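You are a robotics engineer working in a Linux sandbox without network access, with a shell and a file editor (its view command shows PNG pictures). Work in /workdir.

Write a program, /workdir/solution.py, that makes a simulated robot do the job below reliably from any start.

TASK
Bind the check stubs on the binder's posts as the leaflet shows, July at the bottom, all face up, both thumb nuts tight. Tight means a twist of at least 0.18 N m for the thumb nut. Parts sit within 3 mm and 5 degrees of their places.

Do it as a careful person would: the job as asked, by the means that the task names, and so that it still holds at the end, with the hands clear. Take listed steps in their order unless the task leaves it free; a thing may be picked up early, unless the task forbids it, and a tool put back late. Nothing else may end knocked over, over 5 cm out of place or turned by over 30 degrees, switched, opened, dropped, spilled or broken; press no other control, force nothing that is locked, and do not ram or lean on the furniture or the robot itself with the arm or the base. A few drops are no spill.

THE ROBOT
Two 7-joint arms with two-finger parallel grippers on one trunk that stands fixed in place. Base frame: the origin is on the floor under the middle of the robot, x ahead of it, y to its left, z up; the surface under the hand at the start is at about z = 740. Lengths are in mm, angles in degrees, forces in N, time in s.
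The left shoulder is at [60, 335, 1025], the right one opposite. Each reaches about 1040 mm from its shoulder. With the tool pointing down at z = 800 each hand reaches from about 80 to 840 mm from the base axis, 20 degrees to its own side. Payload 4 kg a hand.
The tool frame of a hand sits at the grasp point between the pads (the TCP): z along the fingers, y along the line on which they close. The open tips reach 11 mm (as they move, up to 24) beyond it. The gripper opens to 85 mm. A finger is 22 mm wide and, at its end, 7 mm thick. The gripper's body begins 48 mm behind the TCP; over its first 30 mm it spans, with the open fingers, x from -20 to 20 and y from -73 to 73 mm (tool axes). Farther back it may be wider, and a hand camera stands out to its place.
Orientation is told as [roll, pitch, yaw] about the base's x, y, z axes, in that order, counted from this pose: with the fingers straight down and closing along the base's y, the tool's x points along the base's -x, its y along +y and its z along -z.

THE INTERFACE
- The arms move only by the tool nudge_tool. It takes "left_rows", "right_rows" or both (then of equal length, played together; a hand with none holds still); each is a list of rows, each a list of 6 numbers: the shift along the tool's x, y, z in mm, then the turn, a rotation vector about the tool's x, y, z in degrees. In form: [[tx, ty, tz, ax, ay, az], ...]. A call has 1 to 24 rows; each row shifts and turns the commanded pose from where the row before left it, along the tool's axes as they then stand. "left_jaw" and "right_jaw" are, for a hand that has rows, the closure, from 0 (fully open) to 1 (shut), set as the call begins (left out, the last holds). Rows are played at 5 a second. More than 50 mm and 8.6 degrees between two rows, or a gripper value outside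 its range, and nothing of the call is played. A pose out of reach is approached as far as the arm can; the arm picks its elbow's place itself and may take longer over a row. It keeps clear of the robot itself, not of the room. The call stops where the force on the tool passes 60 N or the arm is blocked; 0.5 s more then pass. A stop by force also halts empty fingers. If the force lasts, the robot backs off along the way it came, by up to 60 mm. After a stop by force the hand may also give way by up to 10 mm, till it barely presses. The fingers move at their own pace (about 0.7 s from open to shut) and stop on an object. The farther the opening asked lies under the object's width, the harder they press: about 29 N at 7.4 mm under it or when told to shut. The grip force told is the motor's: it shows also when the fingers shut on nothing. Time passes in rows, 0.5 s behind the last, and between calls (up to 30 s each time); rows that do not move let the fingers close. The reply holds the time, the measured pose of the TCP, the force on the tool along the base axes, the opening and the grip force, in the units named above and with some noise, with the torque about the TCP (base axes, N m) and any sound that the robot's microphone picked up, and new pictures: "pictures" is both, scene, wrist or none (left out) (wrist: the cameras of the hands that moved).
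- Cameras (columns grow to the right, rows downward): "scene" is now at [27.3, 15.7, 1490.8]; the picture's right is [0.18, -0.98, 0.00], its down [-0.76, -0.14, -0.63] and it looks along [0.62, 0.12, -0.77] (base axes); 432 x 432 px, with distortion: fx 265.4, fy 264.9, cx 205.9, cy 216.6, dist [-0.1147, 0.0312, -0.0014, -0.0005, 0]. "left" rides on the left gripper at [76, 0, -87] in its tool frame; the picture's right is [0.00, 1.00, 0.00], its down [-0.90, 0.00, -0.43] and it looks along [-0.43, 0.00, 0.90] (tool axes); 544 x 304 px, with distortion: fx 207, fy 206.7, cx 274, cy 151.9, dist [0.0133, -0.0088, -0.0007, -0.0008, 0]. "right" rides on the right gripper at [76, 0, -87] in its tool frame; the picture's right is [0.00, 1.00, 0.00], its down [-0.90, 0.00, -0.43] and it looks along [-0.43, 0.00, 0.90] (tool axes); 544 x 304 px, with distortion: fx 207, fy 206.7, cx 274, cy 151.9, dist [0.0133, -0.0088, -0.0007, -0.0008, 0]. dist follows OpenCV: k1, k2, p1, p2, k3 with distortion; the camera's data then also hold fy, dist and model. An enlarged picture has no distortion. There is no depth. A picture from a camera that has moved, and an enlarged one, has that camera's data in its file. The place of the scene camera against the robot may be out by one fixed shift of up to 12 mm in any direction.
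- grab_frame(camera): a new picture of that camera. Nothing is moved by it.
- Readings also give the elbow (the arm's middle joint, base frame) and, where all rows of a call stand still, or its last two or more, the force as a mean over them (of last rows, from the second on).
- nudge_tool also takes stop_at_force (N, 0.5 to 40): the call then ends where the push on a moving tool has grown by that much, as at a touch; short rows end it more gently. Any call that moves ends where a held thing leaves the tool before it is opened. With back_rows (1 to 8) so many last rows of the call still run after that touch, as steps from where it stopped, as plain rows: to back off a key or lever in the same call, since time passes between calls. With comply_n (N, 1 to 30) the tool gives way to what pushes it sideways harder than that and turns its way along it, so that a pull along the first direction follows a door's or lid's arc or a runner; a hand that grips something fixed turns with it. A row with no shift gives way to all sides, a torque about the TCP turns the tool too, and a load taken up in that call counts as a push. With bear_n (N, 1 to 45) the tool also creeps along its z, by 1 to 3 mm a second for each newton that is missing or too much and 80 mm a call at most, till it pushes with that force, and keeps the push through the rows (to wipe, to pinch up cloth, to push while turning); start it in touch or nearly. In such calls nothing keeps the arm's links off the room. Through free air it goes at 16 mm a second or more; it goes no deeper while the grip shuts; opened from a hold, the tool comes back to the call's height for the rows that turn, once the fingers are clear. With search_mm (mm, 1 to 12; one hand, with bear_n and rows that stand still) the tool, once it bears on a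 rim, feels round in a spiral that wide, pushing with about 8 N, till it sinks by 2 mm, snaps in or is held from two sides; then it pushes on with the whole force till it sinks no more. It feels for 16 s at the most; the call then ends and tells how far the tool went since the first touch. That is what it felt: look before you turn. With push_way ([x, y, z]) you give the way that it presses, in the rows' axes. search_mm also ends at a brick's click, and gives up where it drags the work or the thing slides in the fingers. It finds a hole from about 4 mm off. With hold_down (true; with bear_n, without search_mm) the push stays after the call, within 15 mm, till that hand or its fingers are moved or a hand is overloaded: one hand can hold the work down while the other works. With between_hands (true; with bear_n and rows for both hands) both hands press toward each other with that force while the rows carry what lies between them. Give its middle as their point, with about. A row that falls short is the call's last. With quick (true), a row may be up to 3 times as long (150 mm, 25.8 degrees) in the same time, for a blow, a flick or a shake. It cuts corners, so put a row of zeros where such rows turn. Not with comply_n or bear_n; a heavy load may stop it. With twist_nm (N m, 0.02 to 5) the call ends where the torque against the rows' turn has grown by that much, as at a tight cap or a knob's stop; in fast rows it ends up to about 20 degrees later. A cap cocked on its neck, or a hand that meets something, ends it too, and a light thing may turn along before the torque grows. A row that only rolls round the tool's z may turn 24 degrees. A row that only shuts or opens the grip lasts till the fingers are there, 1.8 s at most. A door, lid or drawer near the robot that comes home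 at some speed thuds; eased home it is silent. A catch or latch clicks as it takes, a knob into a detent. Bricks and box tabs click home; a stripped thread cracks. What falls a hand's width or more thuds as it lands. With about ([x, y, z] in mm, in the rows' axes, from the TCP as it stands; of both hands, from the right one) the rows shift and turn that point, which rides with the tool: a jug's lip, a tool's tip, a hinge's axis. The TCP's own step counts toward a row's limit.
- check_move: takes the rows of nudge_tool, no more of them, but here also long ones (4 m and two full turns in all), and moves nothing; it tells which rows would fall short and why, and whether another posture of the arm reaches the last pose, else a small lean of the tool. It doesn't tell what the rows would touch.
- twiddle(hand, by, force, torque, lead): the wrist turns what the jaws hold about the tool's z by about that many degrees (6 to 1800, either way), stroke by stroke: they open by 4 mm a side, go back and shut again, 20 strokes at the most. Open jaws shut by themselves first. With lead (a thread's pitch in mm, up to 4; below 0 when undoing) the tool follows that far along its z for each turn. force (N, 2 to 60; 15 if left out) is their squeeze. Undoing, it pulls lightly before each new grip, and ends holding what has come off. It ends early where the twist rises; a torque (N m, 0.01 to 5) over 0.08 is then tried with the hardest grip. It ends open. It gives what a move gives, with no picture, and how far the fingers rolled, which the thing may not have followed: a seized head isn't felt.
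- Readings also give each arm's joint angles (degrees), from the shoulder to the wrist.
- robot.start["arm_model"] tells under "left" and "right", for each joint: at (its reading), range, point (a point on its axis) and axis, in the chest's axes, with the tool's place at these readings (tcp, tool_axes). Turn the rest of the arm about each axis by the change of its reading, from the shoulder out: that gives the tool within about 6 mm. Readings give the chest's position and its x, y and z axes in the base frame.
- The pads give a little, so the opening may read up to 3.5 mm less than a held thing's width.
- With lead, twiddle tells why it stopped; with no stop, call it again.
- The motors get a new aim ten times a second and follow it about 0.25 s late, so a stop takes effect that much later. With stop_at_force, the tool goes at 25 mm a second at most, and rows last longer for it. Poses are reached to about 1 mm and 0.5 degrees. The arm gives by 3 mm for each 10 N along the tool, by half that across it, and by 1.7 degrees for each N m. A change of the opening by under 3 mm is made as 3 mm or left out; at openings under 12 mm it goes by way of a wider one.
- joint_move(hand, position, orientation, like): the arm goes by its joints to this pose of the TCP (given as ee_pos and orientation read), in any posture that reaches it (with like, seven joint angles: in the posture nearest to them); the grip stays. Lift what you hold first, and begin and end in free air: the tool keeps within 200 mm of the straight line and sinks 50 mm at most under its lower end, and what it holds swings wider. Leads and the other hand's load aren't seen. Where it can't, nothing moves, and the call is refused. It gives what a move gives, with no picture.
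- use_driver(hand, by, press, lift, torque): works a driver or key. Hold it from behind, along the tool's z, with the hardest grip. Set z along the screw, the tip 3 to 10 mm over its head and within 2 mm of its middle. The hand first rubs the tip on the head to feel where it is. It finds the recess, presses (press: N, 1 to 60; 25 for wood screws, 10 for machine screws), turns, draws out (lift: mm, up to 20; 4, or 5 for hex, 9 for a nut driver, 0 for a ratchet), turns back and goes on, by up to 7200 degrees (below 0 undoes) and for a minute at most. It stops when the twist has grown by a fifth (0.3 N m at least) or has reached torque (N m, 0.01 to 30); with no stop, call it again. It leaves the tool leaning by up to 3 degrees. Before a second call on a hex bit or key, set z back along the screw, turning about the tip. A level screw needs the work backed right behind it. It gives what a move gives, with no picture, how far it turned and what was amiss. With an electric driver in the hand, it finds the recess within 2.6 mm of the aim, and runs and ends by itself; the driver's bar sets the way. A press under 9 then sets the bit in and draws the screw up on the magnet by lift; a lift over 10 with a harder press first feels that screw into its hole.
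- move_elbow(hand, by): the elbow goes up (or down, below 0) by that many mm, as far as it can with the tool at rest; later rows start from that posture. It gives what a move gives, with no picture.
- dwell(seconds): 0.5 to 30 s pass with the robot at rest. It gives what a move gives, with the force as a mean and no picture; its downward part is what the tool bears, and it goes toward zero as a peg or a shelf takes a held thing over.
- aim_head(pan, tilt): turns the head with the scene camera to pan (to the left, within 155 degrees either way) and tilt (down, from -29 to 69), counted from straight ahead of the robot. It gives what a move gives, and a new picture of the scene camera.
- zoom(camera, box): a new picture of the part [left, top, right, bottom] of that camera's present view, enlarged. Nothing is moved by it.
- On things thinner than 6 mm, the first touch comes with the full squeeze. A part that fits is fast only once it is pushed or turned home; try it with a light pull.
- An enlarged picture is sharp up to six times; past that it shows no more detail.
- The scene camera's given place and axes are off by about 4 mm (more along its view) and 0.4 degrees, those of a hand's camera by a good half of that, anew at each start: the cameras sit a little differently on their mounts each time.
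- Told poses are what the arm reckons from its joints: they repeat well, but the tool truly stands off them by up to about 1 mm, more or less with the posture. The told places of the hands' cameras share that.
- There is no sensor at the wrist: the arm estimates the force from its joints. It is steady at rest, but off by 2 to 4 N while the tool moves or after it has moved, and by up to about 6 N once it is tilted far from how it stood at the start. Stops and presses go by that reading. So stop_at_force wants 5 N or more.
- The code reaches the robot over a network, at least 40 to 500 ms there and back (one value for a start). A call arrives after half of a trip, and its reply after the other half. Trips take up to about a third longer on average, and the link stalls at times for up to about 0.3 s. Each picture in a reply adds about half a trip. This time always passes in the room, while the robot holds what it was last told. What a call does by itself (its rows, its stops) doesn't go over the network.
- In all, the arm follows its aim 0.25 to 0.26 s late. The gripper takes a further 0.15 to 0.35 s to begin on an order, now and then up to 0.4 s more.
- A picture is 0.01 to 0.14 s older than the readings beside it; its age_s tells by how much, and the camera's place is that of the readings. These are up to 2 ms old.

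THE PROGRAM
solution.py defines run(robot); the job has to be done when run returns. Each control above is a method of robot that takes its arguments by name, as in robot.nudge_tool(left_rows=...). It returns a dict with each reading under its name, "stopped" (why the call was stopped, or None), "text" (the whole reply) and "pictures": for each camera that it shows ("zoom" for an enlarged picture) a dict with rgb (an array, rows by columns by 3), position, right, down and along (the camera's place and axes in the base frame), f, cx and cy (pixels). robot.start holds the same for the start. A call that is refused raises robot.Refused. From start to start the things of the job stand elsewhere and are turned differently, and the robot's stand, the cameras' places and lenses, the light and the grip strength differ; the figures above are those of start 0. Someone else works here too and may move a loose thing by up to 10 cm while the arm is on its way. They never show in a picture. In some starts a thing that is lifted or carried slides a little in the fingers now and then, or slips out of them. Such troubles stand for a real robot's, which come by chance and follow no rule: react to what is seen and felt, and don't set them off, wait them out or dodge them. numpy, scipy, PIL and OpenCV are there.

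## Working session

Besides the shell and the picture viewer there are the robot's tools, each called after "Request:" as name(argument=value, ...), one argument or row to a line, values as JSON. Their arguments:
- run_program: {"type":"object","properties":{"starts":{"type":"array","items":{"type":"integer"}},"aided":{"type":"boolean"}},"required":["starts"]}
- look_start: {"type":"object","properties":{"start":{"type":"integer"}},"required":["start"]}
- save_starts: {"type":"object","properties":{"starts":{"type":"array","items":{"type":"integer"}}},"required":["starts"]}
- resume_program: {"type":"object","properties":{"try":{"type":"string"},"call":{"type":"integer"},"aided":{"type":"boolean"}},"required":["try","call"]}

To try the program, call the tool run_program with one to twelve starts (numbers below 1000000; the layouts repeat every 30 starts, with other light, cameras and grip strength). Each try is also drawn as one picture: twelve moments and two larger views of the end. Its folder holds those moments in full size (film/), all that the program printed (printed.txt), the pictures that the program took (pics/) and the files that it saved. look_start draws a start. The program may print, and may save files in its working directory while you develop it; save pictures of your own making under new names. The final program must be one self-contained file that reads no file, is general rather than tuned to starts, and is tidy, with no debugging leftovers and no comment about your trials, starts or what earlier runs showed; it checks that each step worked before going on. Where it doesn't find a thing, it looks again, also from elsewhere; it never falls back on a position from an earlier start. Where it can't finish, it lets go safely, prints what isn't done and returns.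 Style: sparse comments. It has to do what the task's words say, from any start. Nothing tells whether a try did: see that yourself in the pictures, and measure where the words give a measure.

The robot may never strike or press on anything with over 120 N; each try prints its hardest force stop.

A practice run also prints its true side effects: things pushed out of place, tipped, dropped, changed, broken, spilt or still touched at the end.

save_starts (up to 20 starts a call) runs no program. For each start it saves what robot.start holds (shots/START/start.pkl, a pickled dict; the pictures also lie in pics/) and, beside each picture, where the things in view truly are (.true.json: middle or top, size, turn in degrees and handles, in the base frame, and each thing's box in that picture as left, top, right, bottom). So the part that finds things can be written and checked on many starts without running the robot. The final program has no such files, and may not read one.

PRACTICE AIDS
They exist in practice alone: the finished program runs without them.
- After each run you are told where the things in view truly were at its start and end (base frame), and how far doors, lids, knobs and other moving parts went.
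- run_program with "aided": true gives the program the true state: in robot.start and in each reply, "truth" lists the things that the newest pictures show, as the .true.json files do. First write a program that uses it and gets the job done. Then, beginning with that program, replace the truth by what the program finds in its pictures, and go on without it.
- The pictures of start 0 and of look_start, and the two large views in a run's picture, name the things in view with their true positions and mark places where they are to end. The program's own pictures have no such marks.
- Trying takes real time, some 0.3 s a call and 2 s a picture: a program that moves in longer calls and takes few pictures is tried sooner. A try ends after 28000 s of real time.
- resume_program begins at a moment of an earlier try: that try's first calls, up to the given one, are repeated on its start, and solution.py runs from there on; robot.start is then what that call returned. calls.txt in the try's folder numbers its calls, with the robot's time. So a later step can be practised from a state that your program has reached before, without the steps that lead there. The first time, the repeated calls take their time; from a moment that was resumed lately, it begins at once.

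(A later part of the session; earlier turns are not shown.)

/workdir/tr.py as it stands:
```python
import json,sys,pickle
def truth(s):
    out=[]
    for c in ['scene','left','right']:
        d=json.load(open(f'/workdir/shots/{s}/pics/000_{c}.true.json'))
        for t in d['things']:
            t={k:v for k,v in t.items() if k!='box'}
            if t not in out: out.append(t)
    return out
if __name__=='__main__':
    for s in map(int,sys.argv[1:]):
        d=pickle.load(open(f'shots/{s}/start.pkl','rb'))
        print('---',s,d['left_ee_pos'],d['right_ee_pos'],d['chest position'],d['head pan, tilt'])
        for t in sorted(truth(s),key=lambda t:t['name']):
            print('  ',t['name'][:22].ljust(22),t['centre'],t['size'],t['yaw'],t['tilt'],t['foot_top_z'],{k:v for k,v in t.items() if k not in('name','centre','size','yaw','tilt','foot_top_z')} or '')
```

View /workdir/pics/m_scene.png

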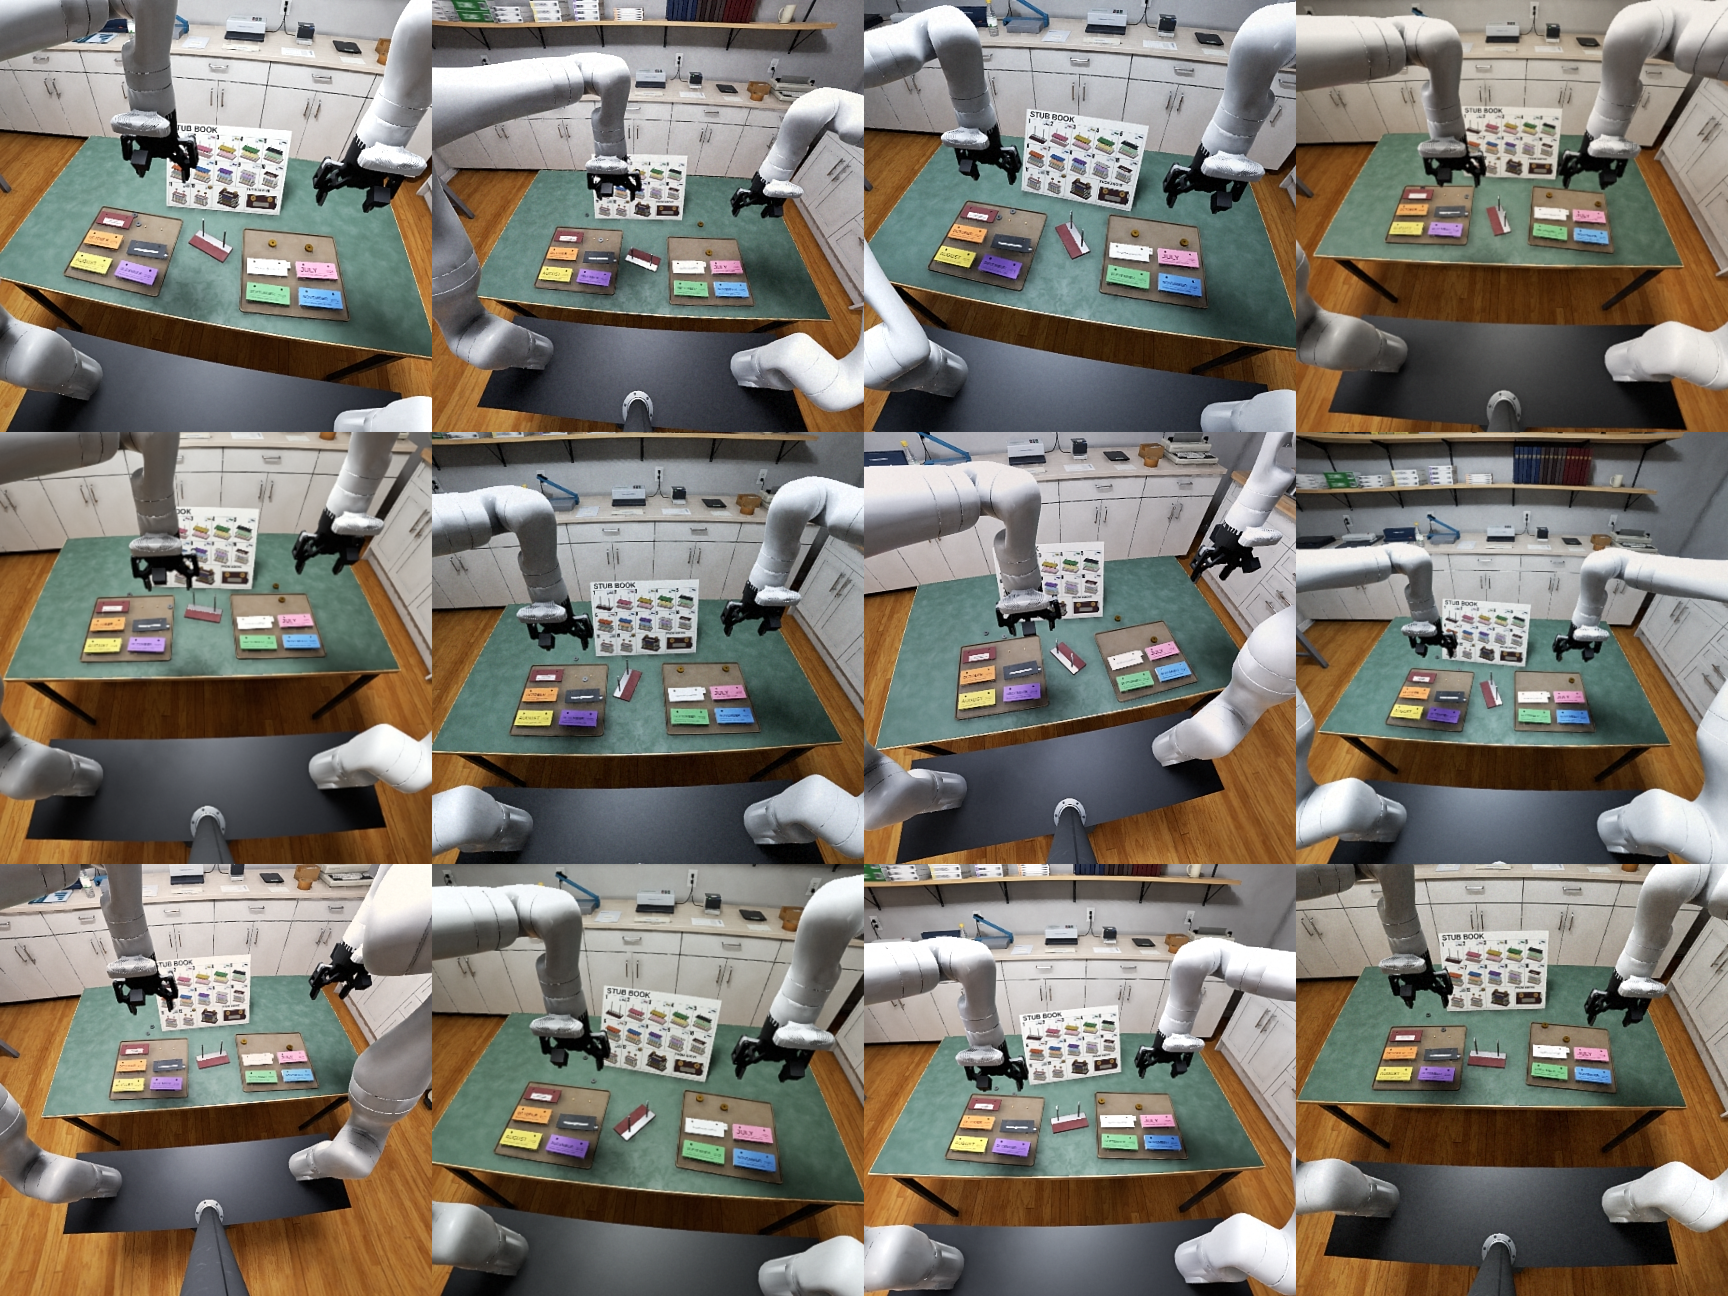

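```bash
cd /workdir; python3 - <<'E'
from tr import truth
import numpy as np
for s in range(27,30):
    T=truth(s)
    print(s,[(t['name'][:8],t['centre'],t['yaw']) for t in T])
for s in range(27):
    T=truth(s)
    def g(n): return [t for t in T if t['name'].startswith(n)]
    o=[]
    for n in ['july','aug','sep','third','oct','nov','dec','fourth','binder cover']:
        t=g(n)[0]
        tr=g('left' if t['centre'][1]>g('binder back')[0]['centre'][1] else 'right')[0]
        a=np.radians(tr['yaw']+90); d=np.array(t['centre'][:2])-tr['centre'][:2]
        l=np.array([[np.cos(a),np.sin(a)],[-np.sin(a),np.cos(a)]])@d
        o.append(f"{n[:3]}{tr['name'][0]}({l[0]:.0f},{l[1]:.0f},{t['yaw']-tr['yaw']:.0f})")
    if s<6: print(s,*o)
E
cat > solution.py <<'E'
import numpy as np
from PIL import Image
def run(robot):
    print(dir(robot))
    def sv(r,n):
        p=r['pictures']['zoom']; print(n,p['rgb'].shape,{k:v for k,v in p.items() if k!='rgb'})
        Image.fromarray(p['rgb']).save(n+'.png')
    sv(robot.zoom(camera='scene',box=[150,100,290,220]),'leaf')
    sv(robot.zoom(camera='scene',box=[155,105,220,170]),'leaf1')
    sv(robot.zoom(camera='scene',box=[215,110,285,180]),'leaf2')
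    sv(robot.zoom(camera='scene',box=[155,150,225,220]),'leaf3')
    sv(robot.zoom(camera='scene',box=[210,150,280,220]),'leaf4')
    sv(robot.zoom(camera='scene',box=[175,205,245,275]),'bind')
    sv(robot.zoom(camera='scene',box=[55,190,195,310]),'ltray')
    sv(robot.zoom(camera='scene',box=[225,200,360,320]),'rtray')
E
```

```text
27 [('binder b', [493.0, 54.0, 790.0], 147.0), ('july stu', [477.0, -295.0, 757.0], -82.0), ('august s', [381.0, 385.0, 757.0], -87.0), ('septembe', [369.0, -152.0, 757.0], -86.0), ('third qu', [481.0, 229.0, 753.0], -84.0), ('october ', [473.0, 389.0, 757.0], -86.0), ('november', [386.0, -305.0, 757.0], -85.0), ('december', [388.0, 231.0, 757.0], -90.0), ('fourth q', [461.0, -148.0, 753.0], -82.0), ('binder c', [565.0, 393.0, 754.0], -87.0), ('post was', [600.0, 310.0, 747.0], 174.0), ('post was', [615.0, 259.0, 747.0], 165.0), ('thumb nu', [559.0, -167.0, 751.0], -73.0), ('thumb nu', [579.0, -230.0, 751.0], 123.0), ('right st', [469.0, -221.0, 746.0], -84.0), ('binder l', [784.0, 99.0, 873.0], -96.0)]
28 [('binder b', [487.0, 10.0, 790.0], 76.0), ('july stu', [470.0, -365.0, 757.0], -85.0), ('august s', [378.0, 350.0, 757.0], -90.0), ('septembe', [370.0, -216.0, 757.0], -89.0), ('third qu', [470.0, 190.0, 753.0], -87.0), ('october ', [470.0, 350.0, 757.0], -89.0), ('november', [378.0, -370.0, 757.0], -88.0), ('december', [378.0, 196.0, 757.0], -93.0), ('fourth q', [463.0, -217.0, 753.0], -85.0), ('binder c', [562.0, 350.0, 754.0], -90.0), ('post was', [606.0, 340.0, 747.0], -114.0), ('post was', [640.0, 247.0, 743.0], -92.0), ('thumb nu', [549.0, -159.0, 751.0], 162.0), ('thumb nu', [535.0, -304.0, 751.0], -130.0), ('left stu', [470.0, 270.0, 746.0], -90.0), ('right st', [466.0, -291.0, 746.0], -87.0)]
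29 [('binder b', [551.0, -110.0, 790.0], 78.0), ('july stu', [520.0, -444.0, 757.0], -88.0), ('august s', [426.0, 222.0, 757.0], -89.0), ('septembe', [428.0, -290.0, 757.0], -92.0), ('third qu', [521.0, 64.0, 753.0], -86.0), ('october ', [518.0, 224.0, 757.0], -88.0), ('november', [428.0, -444.0, 757.0], -91.0), ('december', [429.0, 68.0, 757.0], -92.0), ('fourth q', [520.0, -296.0, 753.0], -88.0), ('binder c', [610.0, 225.0, 754.0], -89.0), ('post was', [636.0, 87.0, 747.0], 138.0), ('post was', [824.0, 121.0, 743.0], 36.0), ('thumb nu', [607.0, -334.0, 751.0], 105.0), ('thumb nu', [640.0, -470.0, 751.0], -6.0), ('right st', [520.0, -370.0, 746.0], -90.0), ('left stu', [519.0, 144.0, 746.0], -89.0)]
0 julr(-0,-74,2) augl(-91,80,0) sepr(-92,81,-2) thil(0,-80,3) octl(1,80,1) novr(-92,-74,-1) decl(-92,-74,-3) four(1,74,2) binl(93,80,0)
1 julr(-0,-74,2) augl(-92,80,0) sepr(-93,81,-2) thil(0,-80,3) octl(0,80,1) novr(-92,-73,-1) decl(-92,-74,-3) four(0,74,2) binl(92,80,0)
2 julr(0,-74,2) augl(-91,80,0) sepr(-92,79,-2) thil(-0,-80,3) octl(1,79,1) novr(-92,-75,-1) decl(-91,-74,-3) four(-0,74,2) binl(93,79,0)
3 julr(-0,-74,2) augl(-92,80,0) sepr(-93,80,-2) thil(-0,-80,3) octl(0,80,1) novr(-92,-75,-1) decl(-92,-74,-3) four(-1,73,2) binl(92,79,0)
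4 julr(0,-74,2) augl(-92,80,0) sepr(-92,80,-2) thil(0,-80,3) octl(0,80,1) novr(-92,-74,-1) decl(-92,-74,-3) four(0,74,2) binl(92,80,0)
5 julr(-1,-74,2) augl(-92,80,0) sepr(-91,80,-2) thil(0,-80,3) octl(0,80,1) novr(-93,-74,-1) decl(-92,-74,-3) four(1,74,2) binl(92,80,0)
```

Request:
run_program(
  starts=[2],
)

```text
start 2: the program ran to its end; ended at 4 s after 8 calls; force stops 0; side effects: none; picture: runs/004_start2/film.png
truly, at the start (base frame, mm): binder back middle [518.0, 96.0, 790.0], turned -145.0 degrees; july stub bundle middle [493.0, -247.0, 757.0], turned -89.0 degrees; august stub bundle middle [378.0, 447.0, 757.0], turned -92.0 degrees; september stub bundle middle [403.0, -92.0, 757.0], turned -93.0 degrees; third quarter divider middle [463.0, 284.0, 753.0], turned -89.0 degrees; october stub bundle middle [470.0, 443.0, 757.0], turned -91.0 degrees; november stub bundle middle [401.0, -246.0, 757.0], turned -92.0 degrees; december stub bundle middle [372.0, 293.0, 757.0], turned -95.0 degrees; fourth quarter divider middle [495.0, -99.0, 753.0], turned -89.0 degrees; binder cover middle [562.0, 440.0, 754.0], turned -92.0 degrees; post washer middle [564.0, 367.0, 747.0], turned -88.0 degrees; post washer middle [598.0, 326.0, 747.0], turned -63.0 degrees; thumb nut middle [571.0, -110.0, 751.0], turned 71.0 degrees; thumb nut middle [560.0, -274.0, 751.0], turned -88.0 degrees; left stub tray middle [466.0, 364.0, 746.0], turned -92.0 degrees; right stub tray middle [494.0, -173.0, 746.0], turned -91.0 degrees
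truly, at the end (base frame, mm): binder back middle [518.0, 96.0, 790.0], turned -145.0 degrees; july stub bundle middle [493.0, -247.0, 757.0], turned -89.0 degrees; august stub bundle middle [378.0, 447.0, 757.0], turned -92.0 degrees; september stub bundle middle [403.0, -92.0, 757.0], turned -93.0 degrees; third quarter divider middle [463.0, 284.0, 753.0], turned -89.0 degrees; october stub bundle middle [470.0, 443.0, 757.0], turned -91.0 degrees; november stub bundle middle [401.0, -246.0, 757.0], turned -92.0 degrees; december stub bundle middle [372.0, 293.0, 757.0], turned -95.0 degrees; fourth quarter divider middle [495.0, -99.0, 753.0], turned -89.0 degrees; binder cover middle [562.0, 440.0, 754.0], turned -92.0 degrees; post washer middle [564.0, 367.0, 747.0], turned -88.0 degrees; post washer middle [598.0, 326.0, 747.0], turned -63.0 degrees; thumb nut middle [571.0, -110.0, 751.0], turned 71.0 degrees; thumb nut middle [560.0, -274.0, 751.0], turned -88.0 degrees; left stub tray middle [466.0, 364.0, 746.0], turned -92.0 degrees; right stub tray middle [494.0, -173.0, 746.0], turned -91.0 degrees
['Refused', '__class__', '__delattr__', '__dict__', '__dir__', '__doc__', '__eq__', '__firstlineno__', '__format__', '__ge__', '__getattr__', '__getattribute__', '__getstate__', '__gt__', '__hash__', '__init__', '__init_subclass__', '__le__', '__lt__', '__module__', '__ne__', '__new__', '__reduce__', '__reduce_ex__', '__repr__', '__setattr__', '__sizeof__', '__static_attributes__', '__str__', '__subclasshook__', '__weakref__', '_answer', '_n', 'start']
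leaf (432, 432, 3) {'position': array([  26.2,   14.9, 1489.3]), 'right': array([ 0.1781, -0.984 ,  0.    ]), 'down': array([-0.7725, -0.1398, -0.6195]), 'along': array([ 0.6096,  0.1103, -0.785 ]), 'f': 794.1, 'cx': 171.7, 'cy': 391.2, 'age_s': 0.021}
leaf1 (432, 432, 3) {'position': array([  26.2,   14.9, 1489.3]), 'right': array([ 0.1781, -0.984 ,  0.    ]), 'down': array([-0.7725, -0.1398, -0.6195]), 'along': array([ 0.6096,  0.1103, -0.785 ]), 'f': 1696.7, 'cx': 336.4, 'cy': 731.4, 'age_s': 0.031}
leaf2 (432, 432, 3) {'position': array([  26.2,   14.9, 1489.3]), 'right': array([ 0.1781, -0.984 ,  0.    ]), 'down': array([-0.7725, -0.1398, -0.6195]), 'along': array([ 0.6096,  0.1103, -0.785 ]), 'f': 1569.7, 'cx': -52.0, 'cy': 649.3, 'age_s': 0.027}
leaf3 (432, 432, 3) {'position': array([  26.2,   14.9, 1489.3]), 'right': array([ 0.1781, -0.984 ,  0.    ]), 'down': array([-0.7725, -0.1398, -0.6195]), 'along': array([ 0.6096,  0.1103, -0.785 ]), 'f': 1617.8, 'cx': 314.1, 'cy': 411.2, 'age_s': 0.024}
leaf4 (432, 432, 3) {'position': array([  26.2,   14.9, 1489.3]), 'right': array([ 0.1781, -0.984 ,  0.    ]), 'down': array([-0.7725, -0.1398, -0.6195]), 'along': array([ 0.6096,  0.1103, -0.785 ]), 'f': 1609.2, 'cx': -25.3, 'cy': 410.8, 'age_s': 0.043}
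bind (432, 432, 3) {'position': array([  26.2,   14.9, 1489.3]), 'right': array([ 0.1781, -0.984 ,  0.    ]), 'down': array([-0.7725, -0.1398, -0.6195]), 'along': array([ 0.6096,  0.1103, -0.785 ]), 'f': 1619.9, 'cx': 190.6, 'cy': 71.2, 'age_s': 0.043}
ltray (432, 432, 3) {'position': array([  26.2,   14.9, 1489.3]), 'right': array([ 0.1781, -0.984 ,  0.    ]), 'down': array([-0.7725, -0.1398, -0.6195]), 'along': array([ 0.6096,  0.1103, -0.785 ]), 'f': 775.4, 'cx': 463.8, 'cy': 111.8, 'age_s': 0.04}
rtray (432, 432, 3) {'position': array([  26.2,   14.9, 1489.3]), 'right': array([ 0.1781, -0.984 ,  0.    ]), 'down': array([-0.7725, -0.1398, -0.6195]), 'along': array([ 0.6096,  0.1103, -0.785 ]), 'f': 795.1, 'cx': -57.4, 'cy': 76.8, 'age_s': 0.026}
```

```bash
cd /workdir; ls -R runs/004_start2; cat runs/004_start2/calls.txt; cd runs/004_start2; python3 - <<'E'
from PIL import Image
import numpy as np
L=lambda n: np.array(Image.open(n+'.png'))
im=np.vstack([np.hstack([L('leaf1'),L('leaf2')]),np.hstack([L('leaf3'),L('leaf4')])])
Image.fromarray(im).resize((1500,1500),Image.LANCZOS).save('/workdir/pics/a.png')
im=np.hstack([L('ltray'),L('bind'),L('rtray')])
Image.fromarray(im).resize((1944,648),Image.LANCZOS).save('/workdir/pics/b.png')
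E
```

```text
runs/004_start2:
bind.png
calls.txt
film
film.png
leaf.png
leaf1.png
leaf2.png
leaf3.png
leaf4.png
ltray.png
pics
printed.txt
rtray.png
solution.py

runs/004_start2/film:
00_0s.png
01_0s.png
02_0s.png
03_0s.png
04_0s.png
05_0s.png
06_4s.png
07_4s.png
08_4s.png
09_4s.png
10_4s.png
11_4s.png

runs/004_start2/pics:
000_left.json
000_left.png
000_right.json
000_right.png
000_scene.json
000_scene.png
001_zoom.json
001_zoom.png
002_zoom.json
002_zoom.png
003_zoom.json
003_zoom.png
004_zoom.json
004_zoom.png
005_zoom.json
005_zoom.png
006_zoom.json
006_zoom.png
007_zoom.json
007_zoom.png
008_zoom.json
008_zoom.png
1 0.2 s zoom
2 0.7 s zoom
3 1.2 s zoom
4 1.7 s zoom
5 2.2 s zoom
6 2.8 s zoom
7 3.3 s zoom
8 3.8 s zoom
```

View /workdir/pics/a.png

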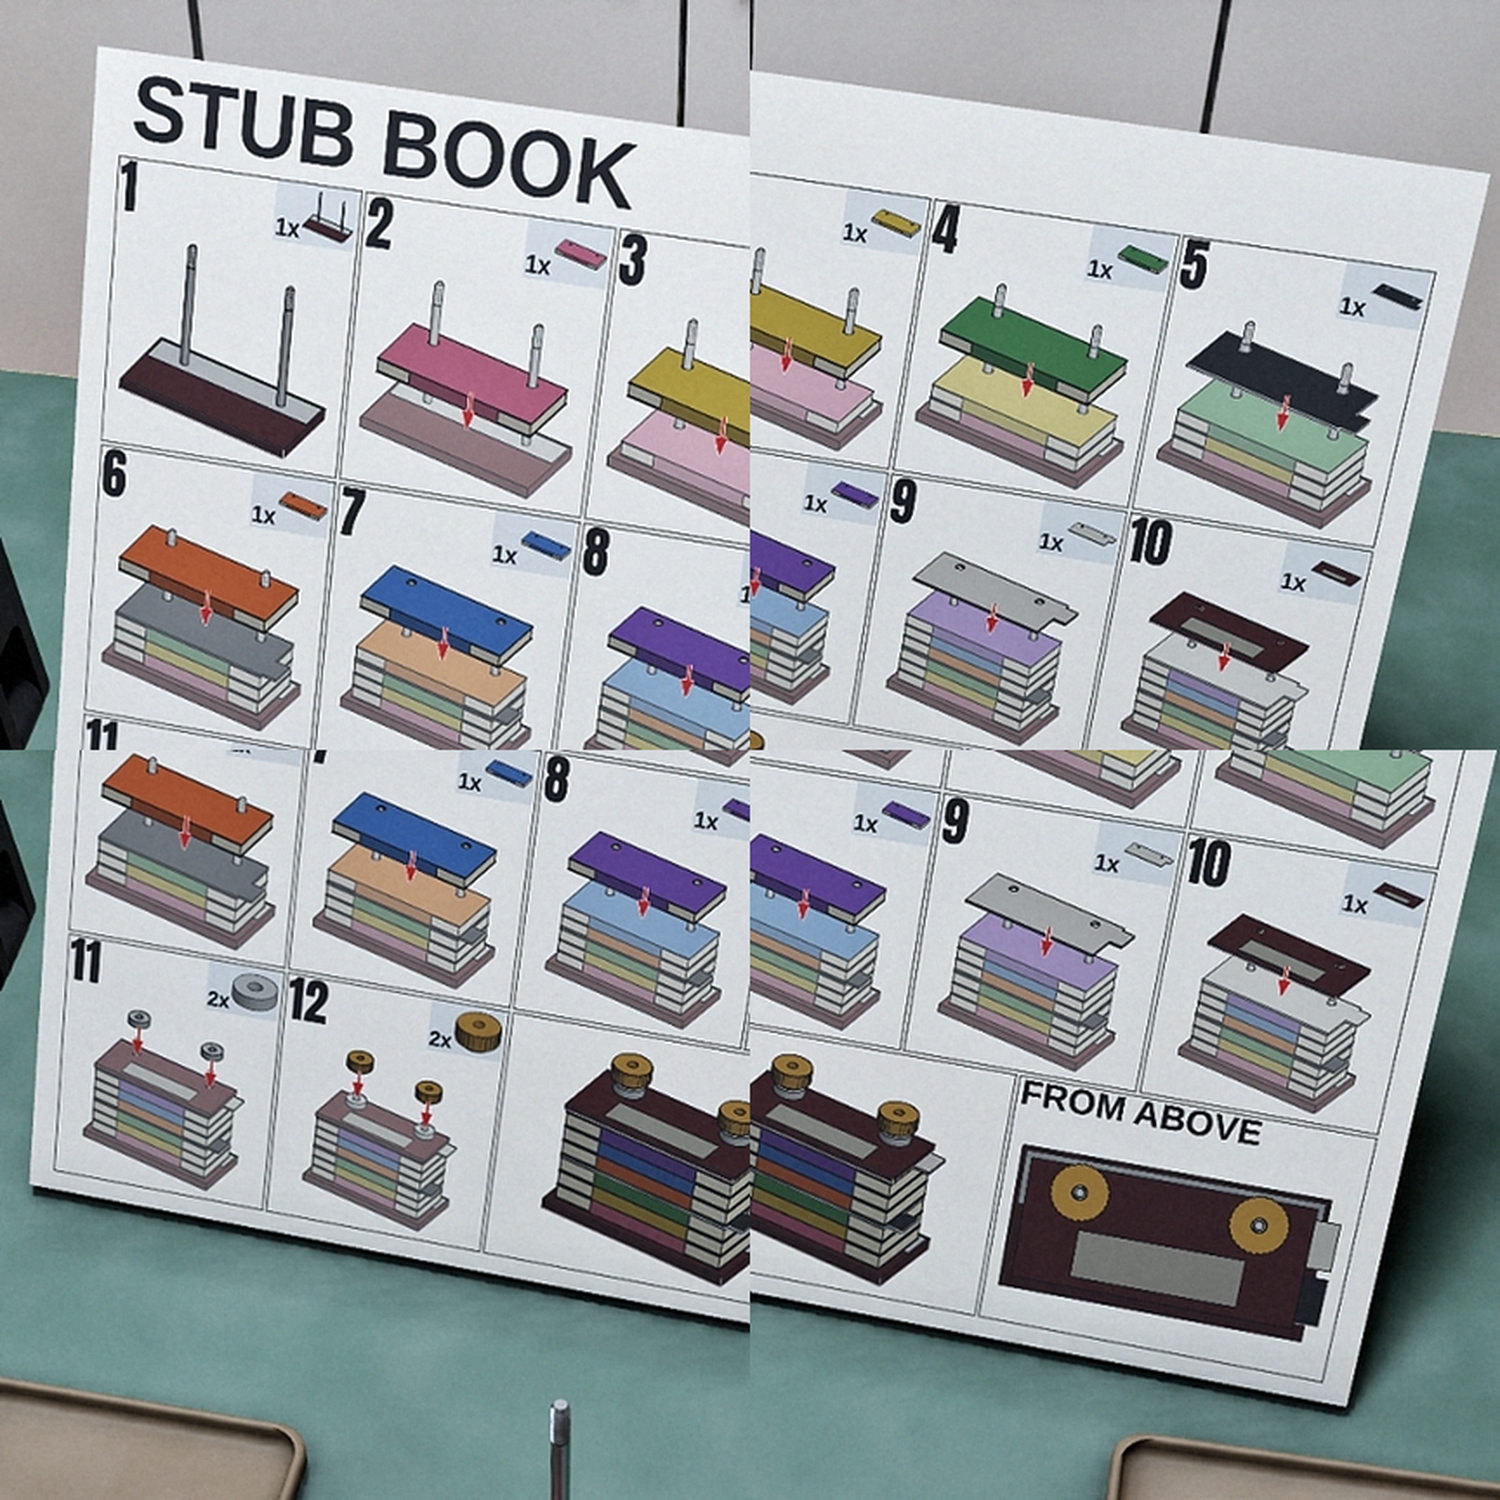

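View /workdir/pics/b.png

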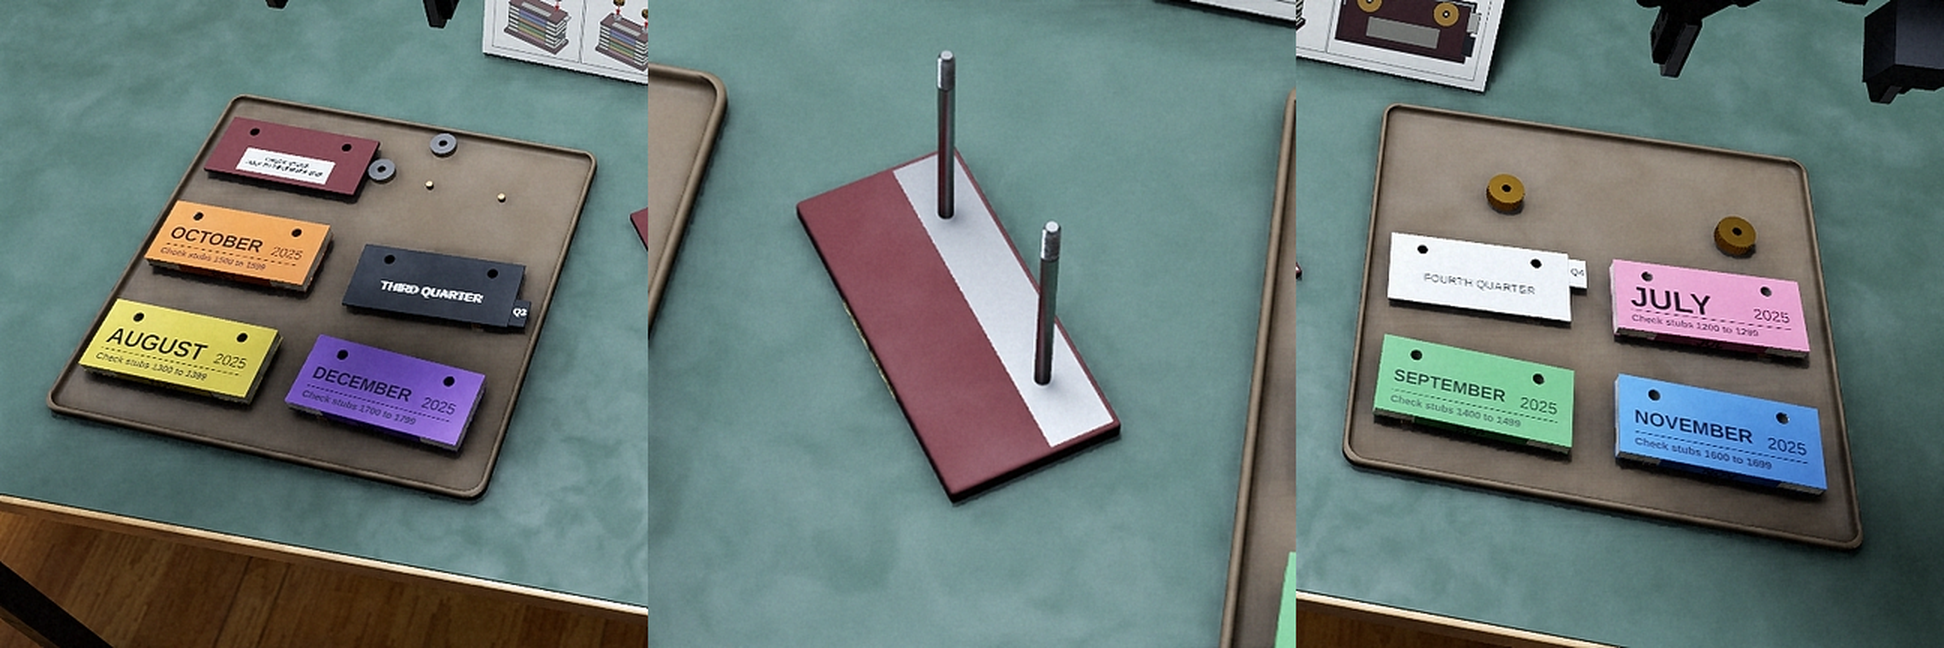

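```bash
cd /workdir; cat > dev.py <<'E'
import numpy as np, pickle
from PIL import Image
from scipy.spatial.transform import Rotation as Rot
R0=np.diag([-1.,1,-1])
def rot(rpy): return Rot.from_euler('xyz',rpy,degrees=True).as_matrix()@R0
class D:
    def __init__(s,robot):
        s.r=robot; s.last=robot.start; s.n=0
    def pose(s,h): return np.array(s.last[h+'_ee_pos'],float),rot(s.last[h+'_orientation'])
    def rows(s,h,p,R,step=45,astep=8,n=None,frm=None):
        p0,Ra=frm or s.pose(h)
        rv=Rot.from_matrix(Ra.T@R).as_rotvec()
        n=n or int(max(1,np.ceil(np.linalg.norm(p-p0)/step),np.ceil(np.degrees(np.linalg.norm(rv))/astep)))
        out=[]
        for i in range(n):
            Ri=Ra@Rot.from_rotvec(rv*i/n).as_matrix()
            out.append([*map(float,Ri.T@(p-p0)/n),*map(float,np.degrees(rv)/n)])
        return out
    def nudge(s,h,rows,jaw=None,**k):
        for i in range(0,len(rows),24):
            a={h+'_rows':rows[i:i+24]}
            if jaw is not None: a[h+'_jaw']=jaw
            s.last=s.r.nudge_tool(**a,**k)
            if s.last['stopped']: print('STOP',s.last['stopped']); break
        return s.last
    def go(s,h,p,rpy,jaw=None,step=45,astep=8,n=None,**k):
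        R=rot(rpy) if np.shape(rpy)==(3,) else rpy
        r=s.nudge(h,s.rows(h,np.array(p,float),R,step,astep,n),jaw,**k)
        s.pr(h,'go '+str(np.round(p,1)))
        return r
    def pr(s,h,t=''):
        r=s.last
        print(f"t={r['t']} {t} ->",r[h+'_ee_pos'],r[h+'_orientation'],'F',r[h+'_force'],'M',r[h+'_moment'],'o',r[h+'_opening'],r[h+'_gripper_force'],'J',r[h+'_joint angles'])
    def save(s,p,n):
        Image.fromarray(p['rgb']).save(n+'.png'); pickle.dump((p,{k:v for k,v in s.last.items() if k!='pictures'}),open(n+'.pkl','wb'))
        return p
    def grab(s,c,n): return s.save(s.r.grab_frame(camera=c)['pictures'][c],n)
    def zoom(s,c,box,n): return s.save(s.r.zoom(camera=c,box=[int(v) for v in box])['pictures']['zoom'],n)
def proj(p,X):
    d=np.asarray(X,float)-p['position']; z=d@p['along']
    return np.stack([p['cx']+p['f']*(d@p['right'])/z,p['cy']+p['f']*(d@p['down'])/z],-1)
def unproj(p,uv,z):
    uv=np.asarray(uv,float)
    d=p['along']+(uv[...,:1]-p['cx'])/p['f']*p['right']+(uv[...,1:]-p['cy'])/p['f']*p['down']
    return p['position']+d*(z-p['position'][2])/d[...,2:]
def ortho(p,c,z,w,h,res):
    import cv2
    xs=c[0]-(np.arange(int(h/res))-int(h/res)/2)*res; ys=c[1]-(np.arange(int(w/res))-int(w/res)/2)*res
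    X=np.stack([*np.meshgrid(xs,ys,indexing='ij'),np.full((len(xs),len(ys)),z)],-1)
    uv=proj(p,X).astype(np.float32)
    return cv2.remap(p['rgb'],uv[...,0],uv[...,1],cv2.INTER_CUBIC)
E
cat > solution.py <<'E'
import sys; sys.path.insert(0,'/workdir')
from dev import *
def run(robot):
    d=D(robot)
    print([t for t in robot.start['truth'] if 'back' in t['name']])
    def around(p,X,w,h=None):
        u,v=proj(p,X); h=h or w*304/544
        return [u-w/2,v-h/2,u+w/2,v+h/2]
    d.go('right',[440,-247,900],[0,0,0])
    d.go('right',[510,-247,830],[0,0,0])
    p=d.grab('right','july_full')
    d.zoom('right',around(p,[493,-247,763],220),'july_z')
    d.zoom('right',around(p,[508,-207,763],90),'july_hole')
    q=d.zoom('right',around(p,[560,-274,758],70,70),'nut_z'); print(q['rgb'].shape,q['f'])
    d.go('right',[400,-180,800],[0,-35,0])
    p=d.grab('right','side_full')
    d.zoom('right',around(p,[495,-99,753],180),'side_q4')
    d.zoom('right',around(p,[403,-92,753],260),'side_sep')
    d.go('right',[420,-200,1000],[0,0,0])
    d.go('left',[518,96,900],[0,0,35])
    p=d.grab('left','b_full')
    d.zoom('left',around(p,[518,96,760],200),'b_z')
    d.go('left',[518,96,880],[0,0,125])
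    p=d.grab('left','b_full2')
    d.zoom('left',[200,50,350,250],'b_z2')
    s=d.grab('scene','scene')
    d.zoom('scene',around(s,[518,96,900],120,120),'grip')
    d.go('left',[564,367,900],[0,0,90])
    d.go('left',[564,367,800],[0,0,90])
    p=d.grab('left','w_full')
    d.zoom('left',around(p,[564,367,750],90),'w_z')
E
```

```text
(no output)
```

Request:
run_program(
  starts=[2],
  aided=true,
)

```text
start 2: the program crashed; ended at 11 s after 10 calls; force stops 0; side effects: none; picture: runs/005_start2/film.png
truly, at the start (base frame, mm): binder back middle [518.0, 96.0, 790.0], turned -145.0 degrees; july stub bundle middle [493.0, -247.0, 757.0], turned -89.0 degrees; august stub bundle middle [378.0, 447.0, 757.0], turned -92.0 degrees; september stub bundle middle [403.0, -92.0, 757.0], turned -93.0 degrees; third quarter divider middle [463.0, 284.0, 753.0], turned -89.0 degrees; october stub bundle middle [470.0, 443.0, 757.0], turned -91.0 degrees; november stub bundle middle [401.0, -246.0, 757.0], turned -92.0 degrees; december stub bundle middle [372.0, 293.0, 757.0], turned -95.0 degrees; fourth quarter divider middle [495.0, -99.0, 753.0], turned -89.0 degrees; binder cover middle [562.0, 440.0, 754.0], turned -92.0 degrees; post washer middle [564.0, 367.0, 747.0], turned -88.0 degrees; post washer middle [598.0, 326.0, 747.0], turned -63.0 degrees; thumb nut middle [571.0, -110.0, 751.0], turned 71.0 degrees; thumb nut middle [560.0, -274.0, 751.0], turned -88.0 degrees; left stub tray middle [466.0, 364.0, 746.0], turned -92.0 degrees; right stub tray middle [494.0, -173.0, 746.0], turned -91.0 degrees
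truly, at the end (base frame, mm): binder back middle [518.0, 96.0, 790.0], turned -145.0 degrees; july stub bundle middle [493.0, -247.0, 757.0], turned -89.0 degrees; august stub bundle middle [378.0, 447.0, 757.0], turned -92.0 degrees; september stub bundle middle [403.0, -92.0, 757.0], turned -93.0 degrees; third quarter divider middle [463.0, 284.0, 753.0], turned -89.0 degrees; october stub bundle middle [470.0, 443.0, 757.0], turned -91.0 degrees; november stub bundle middle [401.0, -246.0, 757.0], turned -92.0 degrees; december stub bundle middle [372.0, 293.0, 757.0], turned -95.0 degrees; fourth quarter divider middle [495.0, -99.0, 753.0], turned -89.0 degrees; binder cover middle [562.0, 440.0, 754.0], turned -92.0 degrees; post washer middle [564.0, 367.0, 747.0], turned -88.0 degrees; post washer middle [598.0, 326.0, 747.0], turned -63.0 degrees; thumb nut middle [571.0, -110.0, 751.0], turned 71.0 degrees; thumb nut middle [560.0, -274.0, 751.0], turned -88.0 degrees; right stub tray middle [494.0, -173.0, 746.0], turned -91.0 degrees; left stub tray middle [466.0, 364.0, 746.0], turned -92.0 degrees
[{'name': 'binder back', 'centre': [518.0, 96.0, 790.0], 'size': [137.0, 66.0, 100.0], 'yaw': -145.0, 'tilt': 0, 'foot_top_z': [740.0, 840.0]}]
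t=1.7 go [ 440 -247  900] -> [439.2, -247.0, 899.9] [0.1, 0.0, -0.2] F [0.1, 0.1, 2.0] M [0.01, 0.03, 0.04] o 85.2 0.0 J [-16.8, 26.7, -39.8, 109.2, 21.5, 51.6, 146.2]
t=3.1 go [ 510 -247  830] -> [510.4, -247.1, 829.8] [0.1, 0.2, 0.2] F [-2.1, -1.1, 2.6] M [0.12, -0.25, 0.12] o 85.2 0.1 J [-11.7, 40.5, -34.0, 100.5, 28.9, 48.1, 144.5]
(307, 544, 3) 908.1
t=9.9 go [ 400 -180  800] -> [415.5, -188.8, 804.1] [-0.3, -30.3, 0.3] F [-0.6, -1.3, 2.3] M [0.16, 0.1, 0.13] o 85.2 0.1 J [65.7, 36.5, 42.2, 145.0, 18.9, -20.8, 125.9]
Traceback (most recent call last):
  File "solution.py", line 18, in run
    d.zoom('right',around(p,[403,-92,753],260),'side_sep')
    ~~~~~~^^^^^^^^^^^^^^^^^^^^^^^^^^^^^^^^^^^^^^^^^^^^^^^^
  File "/workdir/dev.py", line 38, in zoom
    def zoom(s,c,box,n): return s.save(s.r.zoom(camera=c,box=[int(v) for v in box])['pictures']['zoom'],n)
                                       ~~~~~~~~^^^^^^^^^^^^^^^^^^^^^^^^^^^^^^^^^^^^
Refused: 559 is not a number from 0 to 544
```

```bash
cd /workdir; cat > mont.py <<'E'
import sys
from PIL import Image
import numpy as np
def mont(files,cols,out='/workdir/pics/a.png',scale=1):
    ims=[Image.open(f).convert('RGB') if isinstance(f,str) else Image.fromarray(f) for f in files]
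    w=max(i.width for i in ims); h=max(i.height for i in ims)
    rows=(len(ims)+cols-1)//cols
    M=Image.new('RGB',(w*cols,h*rows))
    for k,i in enumerate(ims): M.paste(i,((k%cols)*w,(k//cols)*h))
    if scale!=1: M=M.resize((int(M.width*scale),int(M.height*scale)),Image.LANCZOS)
    M.save(out)
if __name__=='__main__':
    d=sys.argv[1]
    mont([f'{d}/{n}.png' for n in sys.argv[4:]],int(sys.argv[2]),scale=float(sys.argv[3]))
E
python3 mont.py runs/005_start2 3 1.1 july_full july_z july_hole nut_z side_full side_q4
sed -i 's/box=\[int(v) for v in box\]/box=[int(np.clip(v,0,m)) for v,m in zip(box,[432]*4 if c=="scene" else [544,304,544,304])]/' dev.py
```

```text
(no output)
```

View /workdir/pics/a.png

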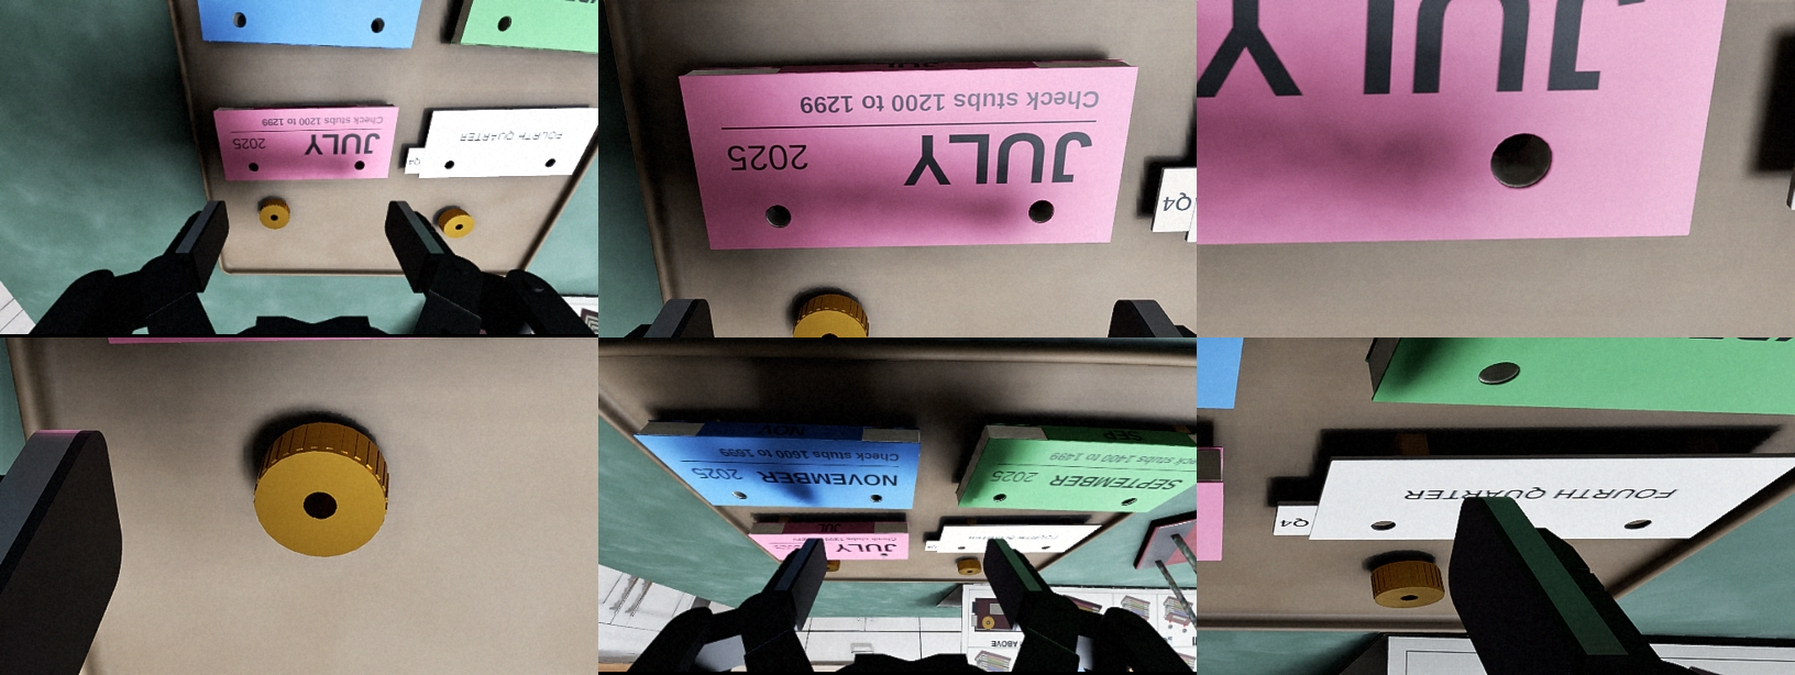

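```bash
cd /workdir; cat > solution.py <<'E'
import sys; sys.path.insert(0,'/workdir')
from dev import *
def run(robot):
    d=D(robot)
    def around(p,X,w,h=None):
        u,v=proj(p,X); h=h or w*304/544
        return [u-w/2,v-h/2,u+w/2,v+h/2]
    d.go('right',[420,-300,1050],[0,0,0])
    a=np.radians(-145); u=np.array([np.cos(a),np.sin(a),0]); v=np.array([-np.sin(a),np.cos(a),0]); c=np.array([518,96,0.])
    for i,yaw in enumerate([35,125,215,305]):
        d.go('left',c+[0,0,880],[0,0,yaw])
        p=d.grab('left',f'b_full{i}')
        d.zoom('left',around(p,c+[0,0,750],200),f'b_z{i}')
        for j,sg in enumerate([-1,1]):
            d.zoom('left',around(p,c+sg*40*u+15*v+[0,0,835],90),f'tip{i}{j}')
    s=d.grab('scene','scene')
    d.zoom('scene',around(s,[518,96,950],120,120),'grip')
    d.go('left',[564,367,900],[0,0,180])
    d.go('left',[564,367,800],[0,0,90])
    p=d.grab('left','w_full')
    d.zoom('left',around(p,[564,367,750],90),'w_z')
    d.zoom('left',around(p,[598,326,750],90),'w_z2')
E
```

```text
(no output)
```

Request:
run_program(
  starts=[2],
  aided=true,
)

```text
start 2: the program ran to its end; ended at 33 s after 28 calls; force stops 0; side effects: none; picture: runs/006_start2/film.png
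truly, at the start (base frame, mm): binder back middle [518.0, 96.0, 790.0], turned -145.0 degrees; july stub bundle middle [493.0, -247.0, 757.0], turned -89.0 degrees; august stub bundle middle [378.0, 447.0, 757.0], turned -92.0 degrees; september stub bundle middle [403.0, -92.0, 757.0], turned -93.0 degrees; third quarter divider middle [463.0, 284.0, 753.0], turned -89.0 degrees; october stub bundle middle [470.0, 443.0, 757.0], turned -91.0 degrees; november stub bundle middle [401.0, -246.0, 757.0], turned -92.0 degrees; december stub bundle middle [372.0, 293.0, 757.0], turned -95.0 degrees; fourth quarter divider middle [495.0, -99.0, 753.0], turned -89.0 degrees; binder cover middle [562.0, 440.0, 754.0], turned -92.0 degrees; post washer middle [564.0, 367.0, 747.0], turned -88.0 degrees; post washer middle [598.0, 326.0, 747.0], turned -63.0 degrees; thumb nut middle [571.0, -110.0, 751.0], turned 71.0 degrees; thumb nut middle [560.0, -274.0, 751.0], turned -88.0 degrees; left stub tray middle [466.0, 364.0, 746.0], turned -92.0 degrees; right stub tray middle [494.0, -173.0, 746.0], turned -91.0 degrees
truly, at the end (base frame, mm): binder back middle [518.0, 96.0, 790.0], turned -145.0 degrees; july stub bundle middle [493.0, -247.0, 757.0], turned -89.0 degrees; august stub bundle middle [378.0, 447.0, 757.0], turned -92.0 degrees; september stub bundle middle [403.0, -92.0, 757.0], turned -93.0 degrees; third quarter divider middle [463.0, 284.0, 753.0], turned -89.0 degrees; october stub bundle middle [470.0, 443.0, 757.0], turned -91.0 degrees; november stub bundle middle [401.0, -246.0, 757.0], turned -92.0 degrees; december stub bundle middle [372.0, 293.0, 757.0], turned -95.0 degrees; fourth quarter divider middle [495.0, -99.0, 753.0], turned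 -89.0 degrees; binder cover middle [562.0, 440.0, 754.0], turned -92.0 degrees; post washer middle [564.0, 367.0, 747.0], turned -88.0 degrees; post washer middle [598.0, 326.0, 747.0], turned -63.0 degrees; thumb nut middle [571.0, -110.0, 751.0], turned 71.0 degrees; thumb nut middle [560.0, -274.0, 751.0], turned -88.0 degrees; left stub tray middle [466.0, 364.0, 746.0], turned -92.0 degrees; binder leaflet middle [786.0, 108.0, 873.0], turned -95.0 degrees
t=2.0 go [ 420 -300 1050] -> [420.0, -300.0, 1049.7] [0.0, 0.0, -0.1] F [-3.2, 1.9, 1.0] M [-0.24, -0.46, -0.01] o 85.2 0.0 J [-30.6, 11.6, -42.5, 96.2, 8.1, 75.4, 166.5]
t=4.8 go [518.  96. 880.] -> [518.5, 97.1, 881.4] [0.1, -0.1, 34.8] F [-0.3, -0.8, 0.8] M [0.19, -0.11, -0.07] o 85.2 0.0 J [169.4, -56.4, 108.5, 88.1, 54.7, 75.9, 77.8]
t=10.7 go [518.  96. 880.] -> [518.1, 95.0, 878.5] [0.2, -0.1, 125.2] F [0.9, -1.3, 1.3] M [0.25, 0.11, -0.09] o 85.2 0.1 J [175.8, -46.9, 127.8, 87.7, 39.2, 65.3, -1.3]
t=16.0 go [518.  96. 880.] -> [517.3, 96.3, 880.5] [0.3, 0.1, -145.0] F [3.0, -2.3, 0.4] M [0.4, 0.29, -0.03] o 85.2 0.0 J [175.2, -46.5, 127.2, 88.4, 39.7, 65.0, -91.6]
t=21.2 go [518.  96. 880.] -> [518.6, 96.8, 880.3] [0.0, 0.1, -60.5] F [-0.5, -0.5, -0.4] M [0.07, -0.21, -0.15] o 85.2 0.0 J [175.4, -46.9, 127.2, 87.7, 39.7, 65.7, -175.9]
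t=28.0 go [564 367 900] -> [565.3, 367.3, 899.0] [0.6, -0.2, 179.5] F [-0.1, -1.4, 1.4] M [0.1, -0.25, -0.06] o 85.2 0.2 J [135.7, -61.3, 97.2, 88.1, 60.4, 84.4, -40.0]
t=31.2 go [564 367 800] -> [563.6, 367.1, 799.1] [-0.2, -0.5, 90.3] F [0.8, -0.7, 1.2] M [0.14, 0.03, 0.0] o 85.2 0.0 J [135.9, -76.7, 93.6, 94.8, 77.5, 85.7, 39.9]
```

```bash
cd /workdir; python3 mont.py runs/006_start2 3 1.1 b_full0 b_z0 tip00 b_full1 b_z1 tip10 tip11 b_z2 tip20  w_full w_z w_z2
```

```text
(no output)
```

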